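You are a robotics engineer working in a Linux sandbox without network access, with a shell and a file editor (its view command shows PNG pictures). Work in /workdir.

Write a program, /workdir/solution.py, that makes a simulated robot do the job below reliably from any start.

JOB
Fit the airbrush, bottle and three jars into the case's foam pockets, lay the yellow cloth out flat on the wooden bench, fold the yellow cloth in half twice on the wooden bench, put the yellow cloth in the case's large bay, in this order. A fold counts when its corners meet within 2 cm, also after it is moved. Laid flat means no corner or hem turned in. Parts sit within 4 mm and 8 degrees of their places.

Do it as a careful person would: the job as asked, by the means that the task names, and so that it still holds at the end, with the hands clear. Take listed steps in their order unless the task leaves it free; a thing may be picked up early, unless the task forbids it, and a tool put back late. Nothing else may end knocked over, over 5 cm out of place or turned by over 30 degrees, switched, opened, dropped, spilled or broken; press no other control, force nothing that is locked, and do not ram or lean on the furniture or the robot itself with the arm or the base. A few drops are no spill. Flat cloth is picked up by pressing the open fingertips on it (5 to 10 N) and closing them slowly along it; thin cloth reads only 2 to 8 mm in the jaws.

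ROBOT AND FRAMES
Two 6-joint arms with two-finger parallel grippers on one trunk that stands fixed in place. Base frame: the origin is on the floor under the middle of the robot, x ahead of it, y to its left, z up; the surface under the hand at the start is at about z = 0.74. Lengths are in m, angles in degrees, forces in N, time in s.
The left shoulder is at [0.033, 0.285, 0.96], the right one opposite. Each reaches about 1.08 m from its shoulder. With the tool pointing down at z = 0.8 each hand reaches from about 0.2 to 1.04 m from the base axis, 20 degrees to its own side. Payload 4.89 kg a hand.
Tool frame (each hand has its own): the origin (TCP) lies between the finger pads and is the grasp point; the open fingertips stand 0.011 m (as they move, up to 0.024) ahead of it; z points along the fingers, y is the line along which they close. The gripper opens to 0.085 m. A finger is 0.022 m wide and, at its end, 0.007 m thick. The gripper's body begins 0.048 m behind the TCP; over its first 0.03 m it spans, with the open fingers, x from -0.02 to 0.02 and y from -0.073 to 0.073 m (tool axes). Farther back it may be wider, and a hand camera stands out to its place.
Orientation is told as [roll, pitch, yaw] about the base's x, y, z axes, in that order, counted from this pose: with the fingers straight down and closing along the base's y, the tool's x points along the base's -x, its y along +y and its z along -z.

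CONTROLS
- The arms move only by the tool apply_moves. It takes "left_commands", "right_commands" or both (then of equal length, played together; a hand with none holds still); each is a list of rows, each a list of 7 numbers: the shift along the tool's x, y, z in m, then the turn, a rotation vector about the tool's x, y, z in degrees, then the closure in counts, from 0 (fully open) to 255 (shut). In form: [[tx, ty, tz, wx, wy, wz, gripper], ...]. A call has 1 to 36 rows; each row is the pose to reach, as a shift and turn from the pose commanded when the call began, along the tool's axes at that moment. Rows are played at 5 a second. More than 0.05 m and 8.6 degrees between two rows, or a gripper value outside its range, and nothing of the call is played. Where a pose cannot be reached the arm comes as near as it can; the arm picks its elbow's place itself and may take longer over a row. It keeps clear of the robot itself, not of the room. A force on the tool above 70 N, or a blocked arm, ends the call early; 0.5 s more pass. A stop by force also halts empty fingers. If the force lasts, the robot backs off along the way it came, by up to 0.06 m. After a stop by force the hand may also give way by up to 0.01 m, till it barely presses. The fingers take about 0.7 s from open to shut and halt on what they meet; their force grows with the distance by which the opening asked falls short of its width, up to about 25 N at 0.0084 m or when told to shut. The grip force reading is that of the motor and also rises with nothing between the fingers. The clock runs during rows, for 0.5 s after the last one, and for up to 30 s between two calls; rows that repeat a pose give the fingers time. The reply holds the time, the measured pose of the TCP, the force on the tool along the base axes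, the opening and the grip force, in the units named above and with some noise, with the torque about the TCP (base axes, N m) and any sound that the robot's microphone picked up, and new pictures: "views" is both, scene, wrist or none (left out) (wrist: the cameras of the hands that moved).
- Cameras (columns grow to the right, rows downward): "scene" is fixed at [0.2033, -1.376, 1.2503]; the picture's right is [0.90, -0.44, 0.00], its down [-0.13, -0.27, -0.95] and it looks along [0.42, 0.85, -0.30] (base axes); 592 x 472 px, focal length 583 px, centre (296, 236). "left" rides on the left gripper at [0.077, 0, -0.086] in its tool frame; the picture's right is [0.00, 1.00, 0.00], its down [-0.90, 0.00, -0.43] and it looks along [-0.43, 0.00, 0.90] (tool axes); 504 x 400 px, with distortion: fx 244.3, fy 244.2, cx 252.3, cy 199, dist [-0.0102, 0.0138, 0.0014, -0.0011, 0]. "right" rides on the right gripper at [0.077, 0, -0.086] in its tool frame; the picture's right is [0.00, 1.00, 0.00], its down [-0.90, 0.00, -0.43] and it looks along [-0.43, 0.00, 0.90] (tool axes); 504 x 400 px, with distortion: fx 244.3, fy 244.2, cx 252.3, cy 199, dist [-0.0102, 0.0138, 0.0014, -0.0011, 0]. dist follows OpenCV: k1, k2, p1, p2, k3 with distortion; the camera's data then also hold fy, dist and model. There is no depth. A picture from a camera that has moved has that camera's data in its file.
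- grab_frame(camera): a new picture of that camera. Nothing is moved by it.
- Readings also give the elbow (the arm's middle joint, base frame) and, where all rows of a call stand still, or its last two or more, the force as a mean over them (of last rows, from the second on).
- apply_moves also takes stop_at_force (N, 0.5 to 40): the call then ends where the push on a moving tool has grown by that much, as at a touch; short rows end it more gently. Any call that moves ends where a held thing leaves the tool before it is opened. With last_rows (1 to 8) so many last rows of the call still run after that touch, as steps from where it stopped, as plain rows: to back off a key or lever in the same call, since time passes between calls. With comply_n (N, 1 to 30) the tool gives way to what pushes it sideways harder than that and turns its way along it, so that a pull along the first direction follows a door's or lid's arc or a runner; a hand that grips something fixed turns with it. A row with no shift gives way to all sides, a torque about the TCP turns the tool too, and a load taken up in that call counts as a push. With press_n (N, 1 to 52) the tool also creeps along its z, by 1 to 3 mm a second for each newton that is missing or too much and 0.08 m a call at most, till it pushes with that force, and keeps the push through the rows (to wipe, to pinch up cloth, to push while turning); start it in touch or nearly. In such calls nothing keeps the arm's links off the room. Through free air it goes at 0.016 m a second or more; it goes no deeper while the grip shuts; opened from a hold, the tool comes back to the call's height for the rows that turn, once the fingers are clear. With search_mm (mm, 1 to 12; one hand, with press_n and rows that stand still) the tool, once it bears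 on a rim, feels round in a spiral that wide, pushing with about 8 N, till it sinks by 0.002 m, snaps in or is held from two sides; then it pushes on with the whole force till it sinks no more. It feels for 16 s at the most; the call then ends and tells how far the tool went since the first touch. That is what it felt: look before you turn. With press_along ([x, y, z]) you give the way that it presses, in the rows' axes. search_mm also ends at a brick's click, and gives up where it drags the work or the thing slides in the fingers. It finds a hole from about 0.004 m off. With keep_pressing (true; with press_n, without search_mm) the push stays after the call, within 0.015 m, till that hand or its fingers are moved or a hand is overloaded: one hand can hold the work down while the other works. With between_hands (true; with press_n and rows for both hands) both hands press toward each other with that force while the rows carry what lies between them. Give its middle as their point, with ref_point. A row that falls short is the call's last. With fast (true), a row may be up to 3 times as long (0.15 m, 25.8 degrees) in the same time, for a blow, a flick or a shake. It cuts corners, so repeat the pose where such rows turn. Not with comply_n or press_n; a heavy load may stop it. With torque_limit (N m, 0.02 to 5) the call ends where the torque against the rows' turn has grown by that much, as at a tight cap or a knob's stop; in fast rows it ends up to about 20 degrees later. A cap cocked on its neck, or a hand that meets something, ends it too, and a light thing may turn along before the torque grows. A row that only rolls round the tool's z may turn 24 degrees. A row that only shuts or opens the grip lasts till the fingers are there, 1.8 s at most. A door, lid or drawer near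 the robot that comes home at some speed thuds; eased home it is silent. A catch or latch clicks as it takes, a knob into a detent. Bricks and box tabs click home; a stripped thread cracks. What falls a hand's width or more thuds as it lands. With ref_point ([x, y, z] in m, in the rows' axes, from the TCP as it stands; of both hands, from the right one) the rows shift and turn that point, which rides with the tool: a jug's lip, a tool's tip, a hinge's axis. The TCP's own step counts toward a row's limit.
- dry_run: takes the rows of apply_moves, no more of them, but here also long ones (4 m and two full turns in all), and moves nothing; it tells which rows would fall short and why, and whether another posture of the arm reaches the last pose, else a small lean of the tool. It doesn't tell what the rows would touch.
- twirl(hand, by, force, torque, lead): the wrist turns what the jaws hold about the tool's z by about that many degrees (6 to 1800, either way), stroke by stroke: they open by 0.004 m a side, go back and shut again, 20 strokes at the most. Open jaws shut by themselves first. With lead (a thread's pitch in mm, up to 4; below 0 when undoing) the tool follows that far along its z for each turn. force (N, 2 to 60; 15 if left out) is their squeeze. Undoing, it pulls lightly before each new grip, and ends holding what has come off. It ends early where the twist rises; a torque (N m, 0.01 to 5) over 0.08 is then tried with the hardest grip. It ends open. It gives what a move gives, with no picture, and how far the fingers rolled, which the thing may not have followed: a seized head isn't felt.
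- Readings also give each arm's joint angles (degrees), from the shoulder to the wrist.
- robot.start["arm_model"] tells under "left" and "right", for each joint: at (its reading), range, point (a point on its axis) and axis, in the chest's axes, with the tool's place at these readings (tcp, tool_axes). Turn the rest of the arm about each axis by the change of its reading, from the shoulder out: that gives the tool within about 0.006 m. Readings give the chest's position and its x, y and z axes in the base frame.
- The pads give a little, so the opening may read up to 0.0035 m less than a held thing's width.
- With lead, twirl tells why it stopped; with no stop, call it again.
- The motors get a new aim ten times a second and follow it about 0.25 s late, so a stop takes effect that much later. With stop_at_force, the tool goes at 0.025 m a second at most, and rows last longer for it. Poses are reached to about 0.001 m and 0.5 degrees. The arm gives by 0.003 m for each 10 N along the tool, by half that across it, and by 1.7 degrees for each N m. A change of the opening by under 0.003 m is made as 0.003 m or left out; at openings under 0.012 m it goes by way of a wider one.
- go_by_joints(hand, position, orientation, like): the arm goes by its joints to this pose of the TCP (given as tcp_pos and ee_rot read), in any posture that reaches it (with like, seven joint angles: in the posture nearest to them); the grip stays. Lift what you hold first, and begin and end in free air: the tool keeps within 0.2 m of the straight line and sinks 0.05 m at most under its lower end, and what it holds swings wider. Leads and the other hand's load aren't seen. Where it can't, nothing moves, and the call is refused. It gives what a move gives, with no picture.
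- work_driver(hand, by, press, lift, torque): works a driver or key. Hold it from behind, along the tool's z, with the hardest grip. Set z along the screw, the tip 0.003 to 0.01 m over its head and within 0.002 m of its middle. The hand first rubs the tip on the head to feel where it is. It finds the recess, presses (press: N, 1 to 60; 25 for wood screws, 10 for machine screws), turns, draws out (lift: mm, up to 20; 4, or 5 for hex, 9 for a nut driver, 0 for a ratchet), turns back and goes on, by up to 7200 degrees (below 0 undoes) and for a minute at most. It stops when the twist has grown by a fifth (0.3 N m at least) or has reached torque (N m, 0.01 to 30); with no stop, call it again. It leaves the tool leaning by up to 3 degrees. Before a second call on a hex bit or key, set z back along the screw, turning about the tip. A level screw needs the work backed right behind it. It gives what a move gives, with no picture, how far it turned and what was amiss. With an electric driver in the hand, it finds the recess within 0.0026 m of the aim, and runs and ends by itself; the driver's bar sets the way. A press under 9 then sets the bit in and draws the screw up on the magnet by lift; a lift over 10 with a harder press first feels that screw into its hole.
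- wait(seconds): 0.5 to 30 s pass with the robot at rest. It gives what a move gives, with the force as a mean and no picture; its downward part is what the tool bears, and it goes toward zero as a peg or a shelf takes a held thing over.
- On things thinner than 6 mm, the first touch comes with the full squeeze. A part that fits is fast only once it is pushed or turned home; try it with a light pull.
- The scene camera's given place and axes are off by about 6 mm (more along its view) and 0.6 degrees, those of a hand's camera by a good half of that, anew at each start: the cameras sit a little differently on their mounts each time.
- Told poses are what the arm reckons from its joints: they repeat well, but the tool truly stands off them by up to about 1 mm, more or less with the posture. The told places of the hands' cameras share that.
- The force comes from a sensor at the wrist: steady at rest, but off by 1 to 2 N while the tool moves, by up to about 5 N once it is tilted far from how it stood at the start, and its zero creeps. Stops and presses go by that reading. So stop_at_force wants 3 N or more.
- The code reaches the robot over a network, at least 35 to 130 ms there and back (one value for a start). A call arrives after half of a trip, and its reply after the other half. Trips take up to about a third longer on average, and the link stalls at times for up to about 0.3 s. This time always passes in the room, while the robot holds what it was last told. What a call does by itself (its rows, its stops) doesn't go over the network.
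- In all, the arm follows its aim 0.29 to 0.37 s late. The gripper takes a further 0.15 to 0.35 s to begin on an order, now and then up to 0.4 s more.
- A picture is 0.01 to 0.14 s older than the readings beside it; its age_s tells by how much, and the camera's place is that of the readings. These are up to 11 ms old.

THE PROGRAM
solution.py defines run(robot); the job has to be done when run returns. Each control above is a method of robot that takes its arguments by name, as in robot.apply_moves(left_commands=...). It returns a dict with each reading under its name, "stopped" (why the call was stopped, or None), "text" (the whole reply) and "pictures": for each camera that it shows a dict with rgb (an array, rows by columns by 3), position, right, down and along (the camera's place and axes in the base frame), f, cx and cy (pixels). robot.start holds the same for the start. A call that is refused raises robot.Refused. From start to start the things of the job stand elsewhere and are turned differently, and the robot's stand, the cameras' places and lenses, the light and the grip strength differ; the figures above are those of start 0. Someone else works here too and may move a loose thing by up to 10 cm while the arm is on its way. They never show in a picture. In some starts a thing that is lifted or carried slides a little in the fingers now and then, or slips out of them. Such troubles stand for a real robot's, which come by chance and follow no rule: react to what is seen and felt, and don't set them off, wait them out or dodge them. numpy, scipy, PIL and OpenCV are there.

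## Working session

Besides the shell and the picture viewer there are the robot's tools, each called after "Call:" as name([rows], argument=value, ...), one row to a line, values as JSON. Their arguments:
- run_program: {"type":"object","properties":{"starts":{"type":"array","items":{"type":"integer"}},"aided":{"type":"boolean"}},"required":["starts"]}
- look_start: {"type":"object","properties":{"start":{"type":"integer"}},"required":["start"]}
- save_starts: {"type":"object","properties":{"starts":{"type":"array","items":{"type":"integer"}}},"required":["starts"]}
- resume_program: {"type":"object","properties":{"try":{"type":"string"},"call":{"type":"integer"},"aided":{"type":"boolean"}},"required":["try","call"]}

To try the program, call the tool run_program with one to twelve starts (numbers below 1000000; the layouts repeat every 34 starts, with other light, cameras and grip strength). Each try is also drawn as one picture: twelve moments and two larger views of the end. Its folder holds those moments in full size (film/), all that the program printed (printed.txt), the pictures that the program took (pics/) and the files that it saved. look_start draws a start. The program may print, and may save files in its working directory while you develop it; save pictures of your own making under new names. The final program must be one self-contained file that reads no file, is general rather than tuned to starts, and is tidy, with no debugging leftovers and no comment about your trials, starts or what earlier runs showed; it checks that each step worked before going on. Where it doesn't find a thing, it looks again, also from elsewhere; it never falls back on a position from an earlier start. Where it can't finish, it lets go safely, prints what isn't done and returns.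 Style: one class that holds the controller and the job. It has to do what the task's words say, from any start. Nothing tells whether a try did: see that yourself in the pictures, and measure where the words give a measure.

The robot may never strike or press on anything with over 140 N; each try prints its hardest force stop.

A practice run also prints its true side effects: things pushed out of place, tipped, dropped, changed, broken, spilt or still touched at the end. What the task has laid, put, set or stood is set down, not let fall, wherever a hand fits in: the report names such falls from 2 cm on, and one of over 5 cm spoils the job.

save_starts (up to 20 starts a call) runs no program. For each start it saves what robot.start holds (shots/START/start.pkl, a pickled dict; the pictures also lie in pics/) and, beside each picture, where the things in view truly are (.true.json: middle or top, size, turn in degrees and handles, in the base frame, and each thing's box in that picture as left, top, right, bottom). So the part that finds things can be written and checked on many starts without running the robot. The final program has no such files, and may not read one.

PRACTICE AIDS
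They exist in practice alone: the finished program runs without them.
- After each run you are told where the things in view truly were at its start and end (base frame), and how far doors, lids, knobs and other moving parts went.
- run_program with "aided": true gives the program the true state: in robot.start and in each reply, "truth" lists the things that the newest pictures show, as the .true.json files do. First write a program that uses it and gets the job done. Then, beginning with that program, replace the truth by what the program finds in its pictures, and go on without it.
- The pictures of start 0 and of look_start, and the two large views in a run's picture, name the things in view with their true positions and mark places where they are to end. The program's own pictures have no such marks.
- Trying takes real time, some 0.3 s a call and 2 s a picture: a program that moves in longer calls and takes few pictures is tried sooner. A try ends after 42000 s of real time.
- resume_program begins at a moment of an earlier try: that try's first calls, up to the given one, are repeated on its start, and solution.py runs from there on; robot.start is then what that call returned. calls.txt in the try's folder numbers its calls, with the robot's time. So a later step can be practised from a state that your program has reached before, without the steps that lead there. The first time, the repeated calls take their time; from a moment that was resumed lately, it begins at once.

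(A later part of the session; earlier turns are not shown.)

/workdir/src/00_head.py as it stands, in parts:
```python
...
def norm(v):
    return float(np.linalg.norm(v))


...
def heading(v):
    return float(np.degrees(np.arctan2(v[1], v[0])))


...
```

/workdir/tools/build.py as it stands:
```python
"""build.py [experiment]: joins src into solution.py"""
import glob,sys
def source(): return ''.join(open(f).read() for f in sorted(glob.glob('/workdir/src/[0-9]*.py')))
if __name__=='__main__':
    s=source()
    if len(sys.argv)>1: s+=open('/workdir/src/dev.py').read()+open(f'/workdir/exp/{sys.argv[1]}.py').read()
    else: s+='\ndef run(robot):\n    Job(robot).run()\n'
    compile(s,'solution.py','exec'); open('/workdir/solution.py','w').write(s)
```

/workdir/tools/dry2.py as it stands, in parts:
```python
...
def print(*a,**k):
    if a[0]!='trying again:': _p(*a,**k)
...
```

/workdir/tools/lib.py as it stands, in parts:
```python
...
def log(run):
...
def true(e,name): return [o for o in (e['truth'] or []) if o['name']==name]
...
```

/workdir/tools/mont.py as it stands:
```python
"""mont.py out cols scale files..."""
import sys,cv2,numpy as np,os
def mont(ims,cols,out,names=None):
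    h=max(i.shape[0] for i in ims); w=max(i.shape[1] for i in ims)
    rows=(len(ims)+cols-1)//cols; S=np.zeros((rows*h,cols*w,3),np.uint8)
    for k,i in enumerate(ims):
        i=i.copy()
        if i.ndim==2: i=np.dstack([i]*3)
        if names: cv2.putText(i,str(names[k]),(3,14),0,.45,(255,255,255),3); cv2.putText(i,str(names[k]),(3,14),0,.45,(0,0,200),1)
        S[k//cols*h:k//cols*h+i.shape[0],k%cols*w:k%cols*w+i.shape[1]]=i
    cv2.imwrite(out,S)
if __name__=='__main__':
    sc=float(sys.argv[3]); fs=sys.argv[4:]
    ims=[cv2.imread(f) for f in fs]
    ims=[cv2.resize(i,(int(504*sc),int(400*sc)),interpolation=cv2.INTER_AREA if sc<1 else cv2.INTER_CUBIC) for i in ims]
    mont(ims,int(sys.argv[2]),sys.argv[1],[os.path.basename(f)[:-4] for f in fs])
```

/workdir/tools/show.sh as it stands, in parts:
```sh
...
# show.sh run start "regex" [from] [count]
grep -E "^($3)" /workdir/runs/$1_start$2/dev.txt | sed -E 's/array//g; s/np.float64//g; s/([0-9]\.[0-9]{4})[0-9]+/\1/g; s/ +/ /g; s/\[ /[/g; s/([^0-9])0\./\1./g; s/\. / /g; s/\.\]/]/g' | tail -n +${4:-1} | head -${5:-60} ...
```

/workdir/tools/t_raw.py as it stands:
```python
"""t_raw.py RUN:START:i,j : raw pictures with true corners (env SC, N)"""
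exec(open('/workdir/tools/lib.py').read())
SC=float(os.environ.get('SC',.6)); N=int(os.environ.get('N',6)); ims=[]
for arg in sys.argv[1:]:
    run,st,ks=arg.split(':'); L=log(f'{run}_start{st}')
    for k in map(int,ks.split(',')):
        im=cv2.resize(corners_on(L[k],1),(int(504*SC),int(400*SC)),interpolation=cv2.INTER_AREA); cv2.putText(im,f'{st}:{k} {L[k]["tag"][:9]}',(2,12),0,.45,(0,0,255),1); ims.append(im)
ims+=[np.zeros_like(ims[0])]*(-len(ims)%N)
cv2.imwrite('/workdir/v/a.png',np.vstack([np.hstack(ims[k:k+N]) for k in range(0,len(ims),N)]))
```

```bash
cd /workdir; sed -n 156,228p runs/056_start123/dev.txt | sed 's/np.float64//g' | cut -c1-220 | sed -n 14,32p; rm -f v/a.png; SC=.9 N=4 timeout 100 python3 tools/t_raw.py 056:123:39,40,41,42,46,47,49,50; cat src/20_arm.py
```

```text
  look 40 left close_up inspect call 177
INSPECT [0.697 0.03  0.756] ['jar 0.80 at [0.698 0.03  0.756] tilt 90 err [1.8 0.3 0. ] true tilt 90']
TAKE jar 0.80 at [0.698 0.03  0.756] tilt 90 err [1.8 0.3 0. ] true tilt 90 right slant 45 gap 0.015
   [178 302/469] l [0.657, 0.0304, 0.8894] [-0.2, -0.1, -0.2] w=0.0851 F=[0.1, 0.7, -0.4] move rise lee 0.157 
   [179 306/473] l [0.4187, 0.4185, 1.0201] [0.1, -0.1, -44.7] w=0.0851 F=[-0.2, 0.1, -0.2] | r [0.6383, 0.032, 0.8896] [-0.1, 45.0, 179.7] w=0.0563 F=[3.5, 0.3, -0.4] move hurry lee 0.130 
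   [180 308/475] r [0.6407, 0.0304, 0.8168] [-0.2, 45.0, 179.6] w=0.0563 F=[3.6, 0.7, -0.7] move come lee 0.059 
  look 41 right take take call 182
   [183 313/481] r [0.6906, 0.0305, 0.7666] [-0.1, 45.0, 179.6] w=0.0563 F=[3.2, 0.6, -0.4] move go lee 0.023 
   [184 316/484] r [0.6906, 0.0305, 0.7666] [-0.2, 45.0, 179.6] w=0.0317 F=[3.4, 0.2, -0.1] jaws take lee 0.024 
   [185 316/486] r [0.6906, 0.0305, 0.7666] [-0.2, 45.0, 179.6] w=0.0317 F=[3.3, 0.4, -0.2] jaws take lee 0.024 
TOOK 0.0317
   [186 321/493] r [0.6804, -0.0008, 0.8111] [0.1, -44.7, 90.1] w=0.0314 F=[0.6, 0.9, -1.1] move bring lee 0.036 
  look 42 right bring set_down call 188
   [189 324/498] r [0.6795, -0.001, 0.7926] [-0.3, -45.3, 89.9] w=0.0314 F=[0.4, 1.1, -0.7] move lower lee 0.031 
   [190 328/503] r [0.6802, -0.001, 0.7689] [0.4, -45.1, 90.0] w=0.0314 F=[0.1, 0.8, 0.0] move lower lee 0.003 stopped in row 16 (right hand): the force on the tool changed by as mu
LOWER -1.7 [0.1 0.8 0. ]
   [191 330/505] r [0.6802, -0.001, 0.7689] [0.3, -45.0, 90.0] w=0.0451 F=[0.2, 0.6, -0.6] jaws let_go lee 0.007 
   [193 333/508] r [0.6804, -0.0459, 0.8146] [0.3, -45.1, 90.0] w=0.0451 F=[0.4, 0.8, -1.4] move let_go lee 0.012 
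   [194 335/510] r [0.6802, -0.0461, 0.8904] [0.3, -45.0, 90.0] w=0.0451 F=[0.3, 0.5, -1.2] move rise lee 0.054 
    # ------------------------------------------------------------------ arm geometry

    def measure_arm(self, hand):
        model = self.robot.start["arm_model"][hand]
        chest = np.array(self.robot.start["chest position"])
        real = [0, 1, 3, 4, 5, 6]
        point = np.array(model["point"])[real] + chest
        axis = np.array(model["axis"])[real]
        tcp, axes = np.array(model["tcp"]) + chest, np.array(model["tool_axes"]).T
        across = unit(axis[1] * [1, 1, 0])
        ahead = np.cross(across, UP)
        in_plane = lambda v: np.hypot(v @ ahead, v[2])
        arm = Record(base=point[0], side=float((point[4] - point[0]) @ across),
                     upper=in_plane(point[2] - point[1]), fore=in_plane(point[3] - point[2]),
                     wrist=abs((point[5] - point[4]) @ axis[4]), hand=float((tcp - point[4]) @ axes[:, 2]),
                     limits=np.array(model["range"])[real], zero=np.zeros(6),
                     sign=np.sign([axis[0][2], 1, 1, axis[3] @ across, axis[4] @ ahead, axis[5] @ axes[:, 2]]))
        self.arms[hand] = arm
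        arm.zero = np.array(model["at"])[real] - self.posture(hand, tcp, axes, wrapped=False).joints

    def posture(self, hand, p, R, wrapped=True):
        """Elbow-up joint angles and link ends for a tool pose; None where it is out of reach."""
        arm = self.arms[hand]
        z = R[:, 2]
        centre = p - arm.hand * z
        span = norm((centre - arm.base)[:2])
        if span < abs(arm.side) + 0.08:
            return None
        swing = heading(centre - arm.base) - np.degrees(np.arcsin(arm.side / span))
        ahead, across = toward(swing), toward(swing + 90)
        link = unit(np.cross(z, across))
        wrist = centre - arm.wrist * link - arm.side * across
        out, rise = (wrist - arm.base) @ ahead, wrist[2] - arm.base[2]
        cos_bend = (out ** 2 + rise ** 2 - arm.upper ** 2 - arm.fore ** 2) / (2 * arm.upper * arm.fore)
        if abs(cos_bend) > 1:
            return None
        bend = np.arccos(cos_bend)
        lift = np.arctan2(rise, out) + np.arctan2(arm.fore * np.sin(bend), arm.upper + arm.fore * cos_bend)
        elbow = arm.base + arm.upper * (np.cos(lift) * ahead + np.sin(lift) * UP)
        dip = angle_about(across, ahead, link) + np.degrees(lift - bend)
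        joints = arm.zero + arm.sign * [swing, -np.degrees(lift), np.degrees(bend), dip,
                                        angle_about(link, np.cross(across, link), z),
                                        angle_about(z, link, -R[:, 0])]
        if wrapped:
            middle = arm.limits.mean(axis=1)
            joints = middle + wrap(joints - middle)
        return Record(joints=joints, elbow=elbow, wrist=wrist, knuckle=centre - arm.wrist * link, centre=centre,
                      across=across, link=link)

    def outline(self, hand, p, R, margin=4.0):
        """The arm at a pose as balls (x, y, z, radius), from the shoulder out; None where the pose is awkward."""
        arm, q = self.arms[hand], self.posture(hand, p, R)
        if q is None or np.any(q.joints < arm.limits[:, 0] + margin) or np.any(q.joints > arm.limits[:, 1] - margin):
            return None
        if q.joints[2] < 2 + 3 * margin or abs(q.joints[4] - 90) > 72:
            return None
        side, z = arm.side * q.across, R[:, 2]
        links = [(arm.base + side, q.elbow + side, 0.06, 5), (q.elbow, q.wrist, 0.055, 7),
                 (q.wrist, q.knuckle, 0.05, 3), (q.knuckle - 0.015 * q.link, q.centre, 0.048, 3),
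                 (q.centre - 0.015 * z, p - 0.09 * z, 0.047, 5)]
        balls = [np.c_[np.linspace(a, b, count), np.full(count, radius)] for a, b, radius, count in links]
        return np.vstack(balls + [np.c_[p + HAND_BALLS[:, :3] @ R.T, HAND_BALLS[:, 3]]])

    def room(self, hand, p, R, margin=4.0):
        """Clearance of the arm from the bench, what stands on it, the walls and the robot; -1 if out of reach."""
        balls = self.outline(hand, p, R, margin)
        if balls is None:
            return -1.0
        x, y, z, radius = balls[8:-3].T
        gaps = [z - self.top, np.maximum(x - 0.17, z - 0.9), self.bench.left - y, self.bench.far - x]
        gaps += [np.hypot(np.maximum(outside(box, balls[8:-3]), 0), np.maximum(z - box.top, 0)) for box in self.boxes.values()]
        upper_arm, wrist = balls[:4], balls[15:]
        return float(min(np.min(np.array(gaps) - radius), gap_between(upper_arm, wrist)))

    def apart(self, poses):
        """Clearance between the two arms; a hand that isn't named stays where it is."""
        balls = [self.outline(hand, *poses.get(hand, self.pose(hand)), margin=-2.0) for hand in HANDS]
        return -1.0 if balls[0] is None or balls[1] is None else gap_between(*balls)

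    def within_arms(self, poses):
        """The poses, shifted toward the robot or away from it by as little as it takes to give the arms room."""
        tries = (moved(poses, [shift, 0, 0]) for shift in sorted(np.arange(-0.34, 0.14, 0.02), key=abs))
        return next((tried for tried in tries if min(self.room(hand, *tried[hand]) for hand in tried) > 0.005), poses)

    def leeway(self, rows):
        """The least clearance of any kind along planned rows; -1 where a wrist would have to unwind."""
        total = len(next(iter(rows.values())))
        least, rolls = 1.0, None
        for k in sorted({*range(0, total, 1 + total // 12), total - 1}):
            poses = {hand: rows[hand][k] for hand in rows}
            least = min(least, self.apart(poses), *(self.room(hand, *poses[hand], margin=2.0) for hand in poses))
            if least <= -1:
                break
            before, rolls = rolls, np.array([self.posture(hand, *poses[hand]).joints[5] for hand in poses])
            if before is not None and np.abs(rolls - before).max() > 180:
                return -1.0
        return least
```

View /workdir/v/a.png

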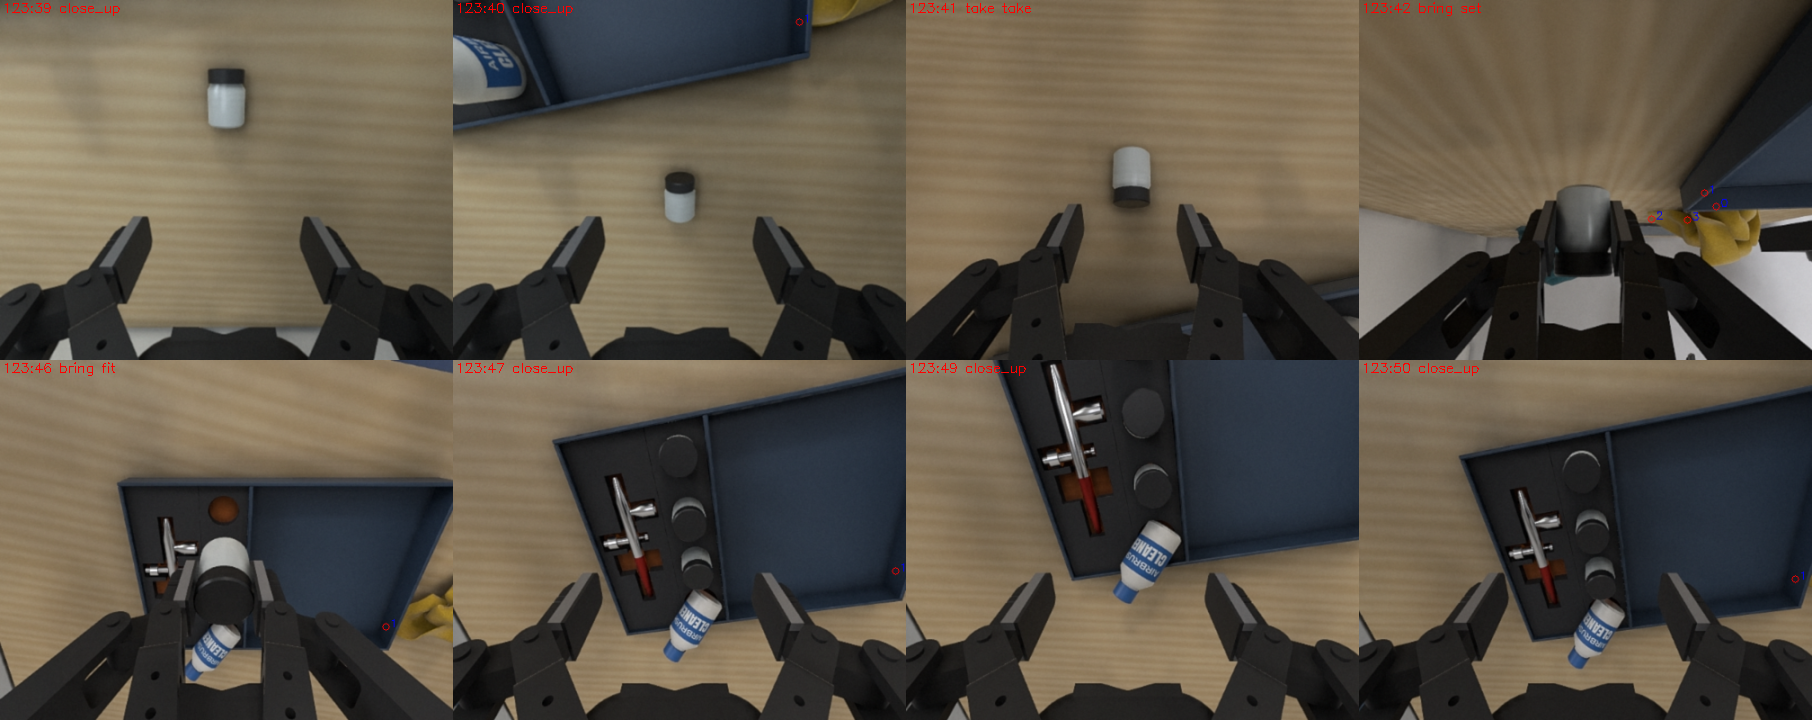

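```bash
cd /workdir; cat > tools/flaps.py <<'E'
"""flaps.py RUN..: per flat look, how far each own corner lies inside the best square (mm), with u/t for under/top"""
exec(open('/workdir/tools/lib.py').read())
SQ=np.array([(0,0),(1,0),(1,1),(0,1)])*.332
for d in sorted(sum((glob.glob(f'runs/{r}_start*') for r in sys.argv[1:]),[])):
    L=log(d[5:]); out=[]; 
    for k,e in enumerate(L):
        c=true(e,'yellow cloth')
        if e['tag']=='landed': out.append('|')
        if 'find_tip' in e['tag'] and (not out or out[-1]!='AIR'): out.append('AIR')
        if not c or not e['tag'].startswith('see_cloth') or c[0].get('lies_open',0)<.84: continue
        C=np.array(c[0]['own_corners']); best=None
        for m in (1,-1):
            S=SQ*[1,m]
            for i,j in ((0,1),(1,2),(2,3),(3,0),(0,2),(1,3)):
                a=np.radians(heading(C[j]-C[i])-heading(S[j]-S[i])); R=np.array([[np.cos(a),-np.sin(a)],[np.sin(a),np.cos(a)]])
                F=(S-(S[i]+S[j])/2)@R.T+(C[i,:2]+C[j,:2])/2; e_=np.linalg.norm(F-C[:,:2],axis=1); cost=np.minimum(e_,.02).sum()+.1*e_.sum()
                if best is None or cost<best[0]: best=(cost,e_,m)
        out.append(''.join(f'{n}{"u" if C[n,2]<.7418 else "t"}{1000*x:.0f}' +',' for n,x in enumerate(best[1]) if x>.013)[:-1] or 'ok')
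        if out[-2] in('|',) : out[-1]=('+' if best[2]>0 else '-')+out[-1]
    print(d[5:8],d.split('start')[1],' '.join(out)[:620])
E
timeout 550 python3 tools/flaps.py 056 045
```

```text
045 69 AIR | -2u94,3u28 2u93,3u49 | -0u38,1u23 0u24,3t15 0u18 ok
045 71 AIR | | +2t50,3t33 2t42,3t40 0t39,3t47 3t32 2u24,3t37 0t24,3t25 | +2u16 2u20 2u20 2u17 ok ok
045 74 AIR | | +1t124,2u15 1t123,2u14 | +3u31 ok AIR | -0t14,3t27 1t14 ok | -ok ok ok
045 76 AIR | | +1t26 1t15,3t14 ok ok | +1t40 1u58,2u18 ok | +3t25 1t13 ok | +1t52,2u23 0t14,1t15 ok AIR | | -2t35,3u43 2u20 ok
045 77 AIR | +0t108 | +ok ok ok | +0t15,3t26 ok ok
045 78 AIR | | +1u14 ok ok
045 80 AIR | | +ok AIR | +0u119,3t29 | +ok ok AIR | | -0u37,1u48 0u25,1u41 0t15 1u17 ok ok
045 82 AIR | | +3u67 3u74 3u67 3u69 3u70 | +ok ok ok
045 84 AIR | | +ok ok ok
045 86 AIR | | -1u19,2u25 1u19,2u25 ok
045 89 AIR | +0t20,3u46 0t72,1u36 | +0t29,3u35 0t39,3u23 0t21 0t18 | +2u36,3u24 2u37,3u24 2u32 2u35,3u19 3u14 | +0t25,3u38 3u30 3u35 | +2u47,3u57 2u42,3u45 2u49,3u41 2u36,3u44 | +2u47,3t59 2u59,3u66 | +2u54,3u39 | +2u90,3t26 2u90,3t26 1t39,2u50 2u76,3t33 | +1t30,2u48 1t30,2u48 | +2u28,3u21 2u27 | +2t23,3t41 | +2t21,3u38 |
045 91 AIR | -0u20,1u52 1u68 1u62 1u62 | -ok ok ok ok AIR | +2u37,3u33 2u27,3u39 2u65,3u37 | +3u16 ok
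056 102 AIR | -0t76,1t46 0t35,3t24 0u16,3t25 3t18 ok 3t13 3t13 AIR
056 104 AIR | +0t69,1t72 0t68,1u72 0t65,1u65 0t36,1u43 0t50,1u40 | +0t42,1u64 0t51,1u66 2u64,3u54 2u34,3u37 2u36,3u42 0t38,1t34 | +1u20,2u55 2u48,3u31 2u38 2u40 2u24 ok ok AIR | -0u127,3t51 0u55,1u80
056 106 AIR | | +1u32,2u16 ok ok ok
056 107 AIR | +2u145,3u21 | +1u26 ok 1u20 ok ok
056 109 AIR | +0u49,3t61 0u33,3t34 3u14 ok | +1t109,2u70 0u68,3t85 0u69,3t71 | +1t53,2u67 | +0u36,2u25 0u30,2u17 0u18,1t35 0t20,1t23 | +0u35,3u19 0t25 3u14 ok ok ok AIR | AIR
056 110 AIR | | -2t23,3u30 ok ok ok AIR | | -1t19 1t16 1t18 1t18 | -1t20 1t15 1t16 | -0t50,1t42 0t59,1t44 1t26 1t21 ok ok
056 113 AIR | | -0t168,1u48 0t166,1u35 0t166,1u35 | -0u28,1u53 1u45,2u36 1u37,2u30 1u32,2u25 1u32,2u30 | -1u47,2u31 1u26,3t16 1u27,3t15 1u25 1u26 1u24 | -0u25,1u56 1u29 1u23 AIR
056 115 AIR | | -2u29 2u29 ok ok ok
056 117 AIR | +2u44,3t67 2u45,3u70 2u34,3u35 2u38,3u40 | +2u33,3u52 0u36,1u33 0u44,1u34 0u33,1u32 2u32,3u37 | +1u40 1u40 1u37 1u37 1u38 | +0u42,1u52 2u51,3t49 0u38,1t53 2u32,3u38 0u34,1u31 0u38,1u40 | +0u35,1u34 0u35,1u33 0u33,1u38 2u37,3t32 0u33,1u32 AIR | -0u67,1t100 2t93,3t55 2t100,3t56 | -0t14,1u28 ok ok ok AIR | -2t111 2t42 3t24 ok ok ok
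056 119 AIR | -1u70,3u37 1u73,3t32 1u82 1u76 1u74 1u72 | -1u70,3t38 1u73 1u75 1u69 1u70 1u66 | -1u84,2t17 1u72 1u74 1u73 1u70 | -1u68,3u15 1u72 1u67 1u65 1u68 1u67 | -1u90,2t17 1u64,3u16 1u69 1u66 AIR | | -0u36,1u48,3t48 1u64,3t42 0u45,1u82 0u40,1u78 0u34,1u72 0u36,1u72 0u35,1u69 | -1u73 1u71 1u69 1u67 | -1u70 1u69 1u69 1u65 |
056 122 AIR | AIR | -0u89 0t72 0t74 0t76 | -ok ok AIR
056 123 AIR | | +0u24,1u40 1u35 1u28,2u26 ok ok ok | +0t13 ok ok AIR
```

```bash
cd /workdir && wc -l src/*.py && ls tools exp runs | head -150
```

```text
   158 src/00_head.py
    41 src/05_camera.py
   105 src/06_colour.py
    81 src/07_edges.py
   109 src/08_things.py
   227 src/09_parts.py
   159 src/09_shape.py
    32 src/10_class.py
    98 src/20_arm.py
   162 src/30_motion.py
   109 src/40_look.py
   327 src/50_pack.py
    72 src/60_space.py
   134 src/70_air.py
   216 src/75_lay.py
   394 src/80_cloth.py
   166 src/dev.py
  2590 total
exp:
c1.py
c2.py
c3.py
c4.py
c5.py
c6.py
c7.py
c8.py
common.py
d1.py
p1.py
queue.txt
r0.py
r1.py
r2.py
r3.py
r4.py
r5.py
r6.py

runs:
003_start0
004_start12
004_start16
005_start10
005_start12
005_start14
005_start16
005_start18
005_start20
005_start39
005_start5
006_start1
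006_start12
006_start14
006_start16
006_start18
006_start20
006_start5
006_start8
007_start12
007_start16
007_start39
007_start46
007_start5
007_start50
008_start114
008_start12
008_start148
008_start38
008_start46
008_start6
008_start80
009_start0
009_start1
009_start10
009_start11
009_start2
009_start3
009_start4
009_start5
009_start6
009_start7
009_start8
009_start9
010_start0
010_start1
010_start2
010_start3
010_start5
010_start7
011_start0
011_start1
011_start13
011_start17
011_start2
011_start8
013_start1
013_start10
013_start11
013_start12
013_start14
013_start15
013_start3
013_start4
013_start5
013_start6
013_start7
013_start9
014_start15
014_start16
014_start18
014_start19
014_start20
014_start21
014_start22
014_start23
014_start40
014_start42
014_start46
014_start47
015_start20
016_start20
017_start46
018_start46
019_start46
020_start46
021_start46
022_start46
023_start46
024_start46
025_start21
025_start35
025_start36
025_start39
025_start41
025_start42
025_start43
025_start44
025_start47
025_start48
025_start50
025_start56
026_start41
027_start41
028_start41
029_start41
030_start41
031_start41
032_start41
033_start41
034_start41
035_start41
036_start41
037_start41
038_start41
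039_start41
040_start41
041_start41
042_start41
043_start42
044_start42
045_start69
045_start71
045_start74
045_start76
045_start77
045_start78
045_start80
```

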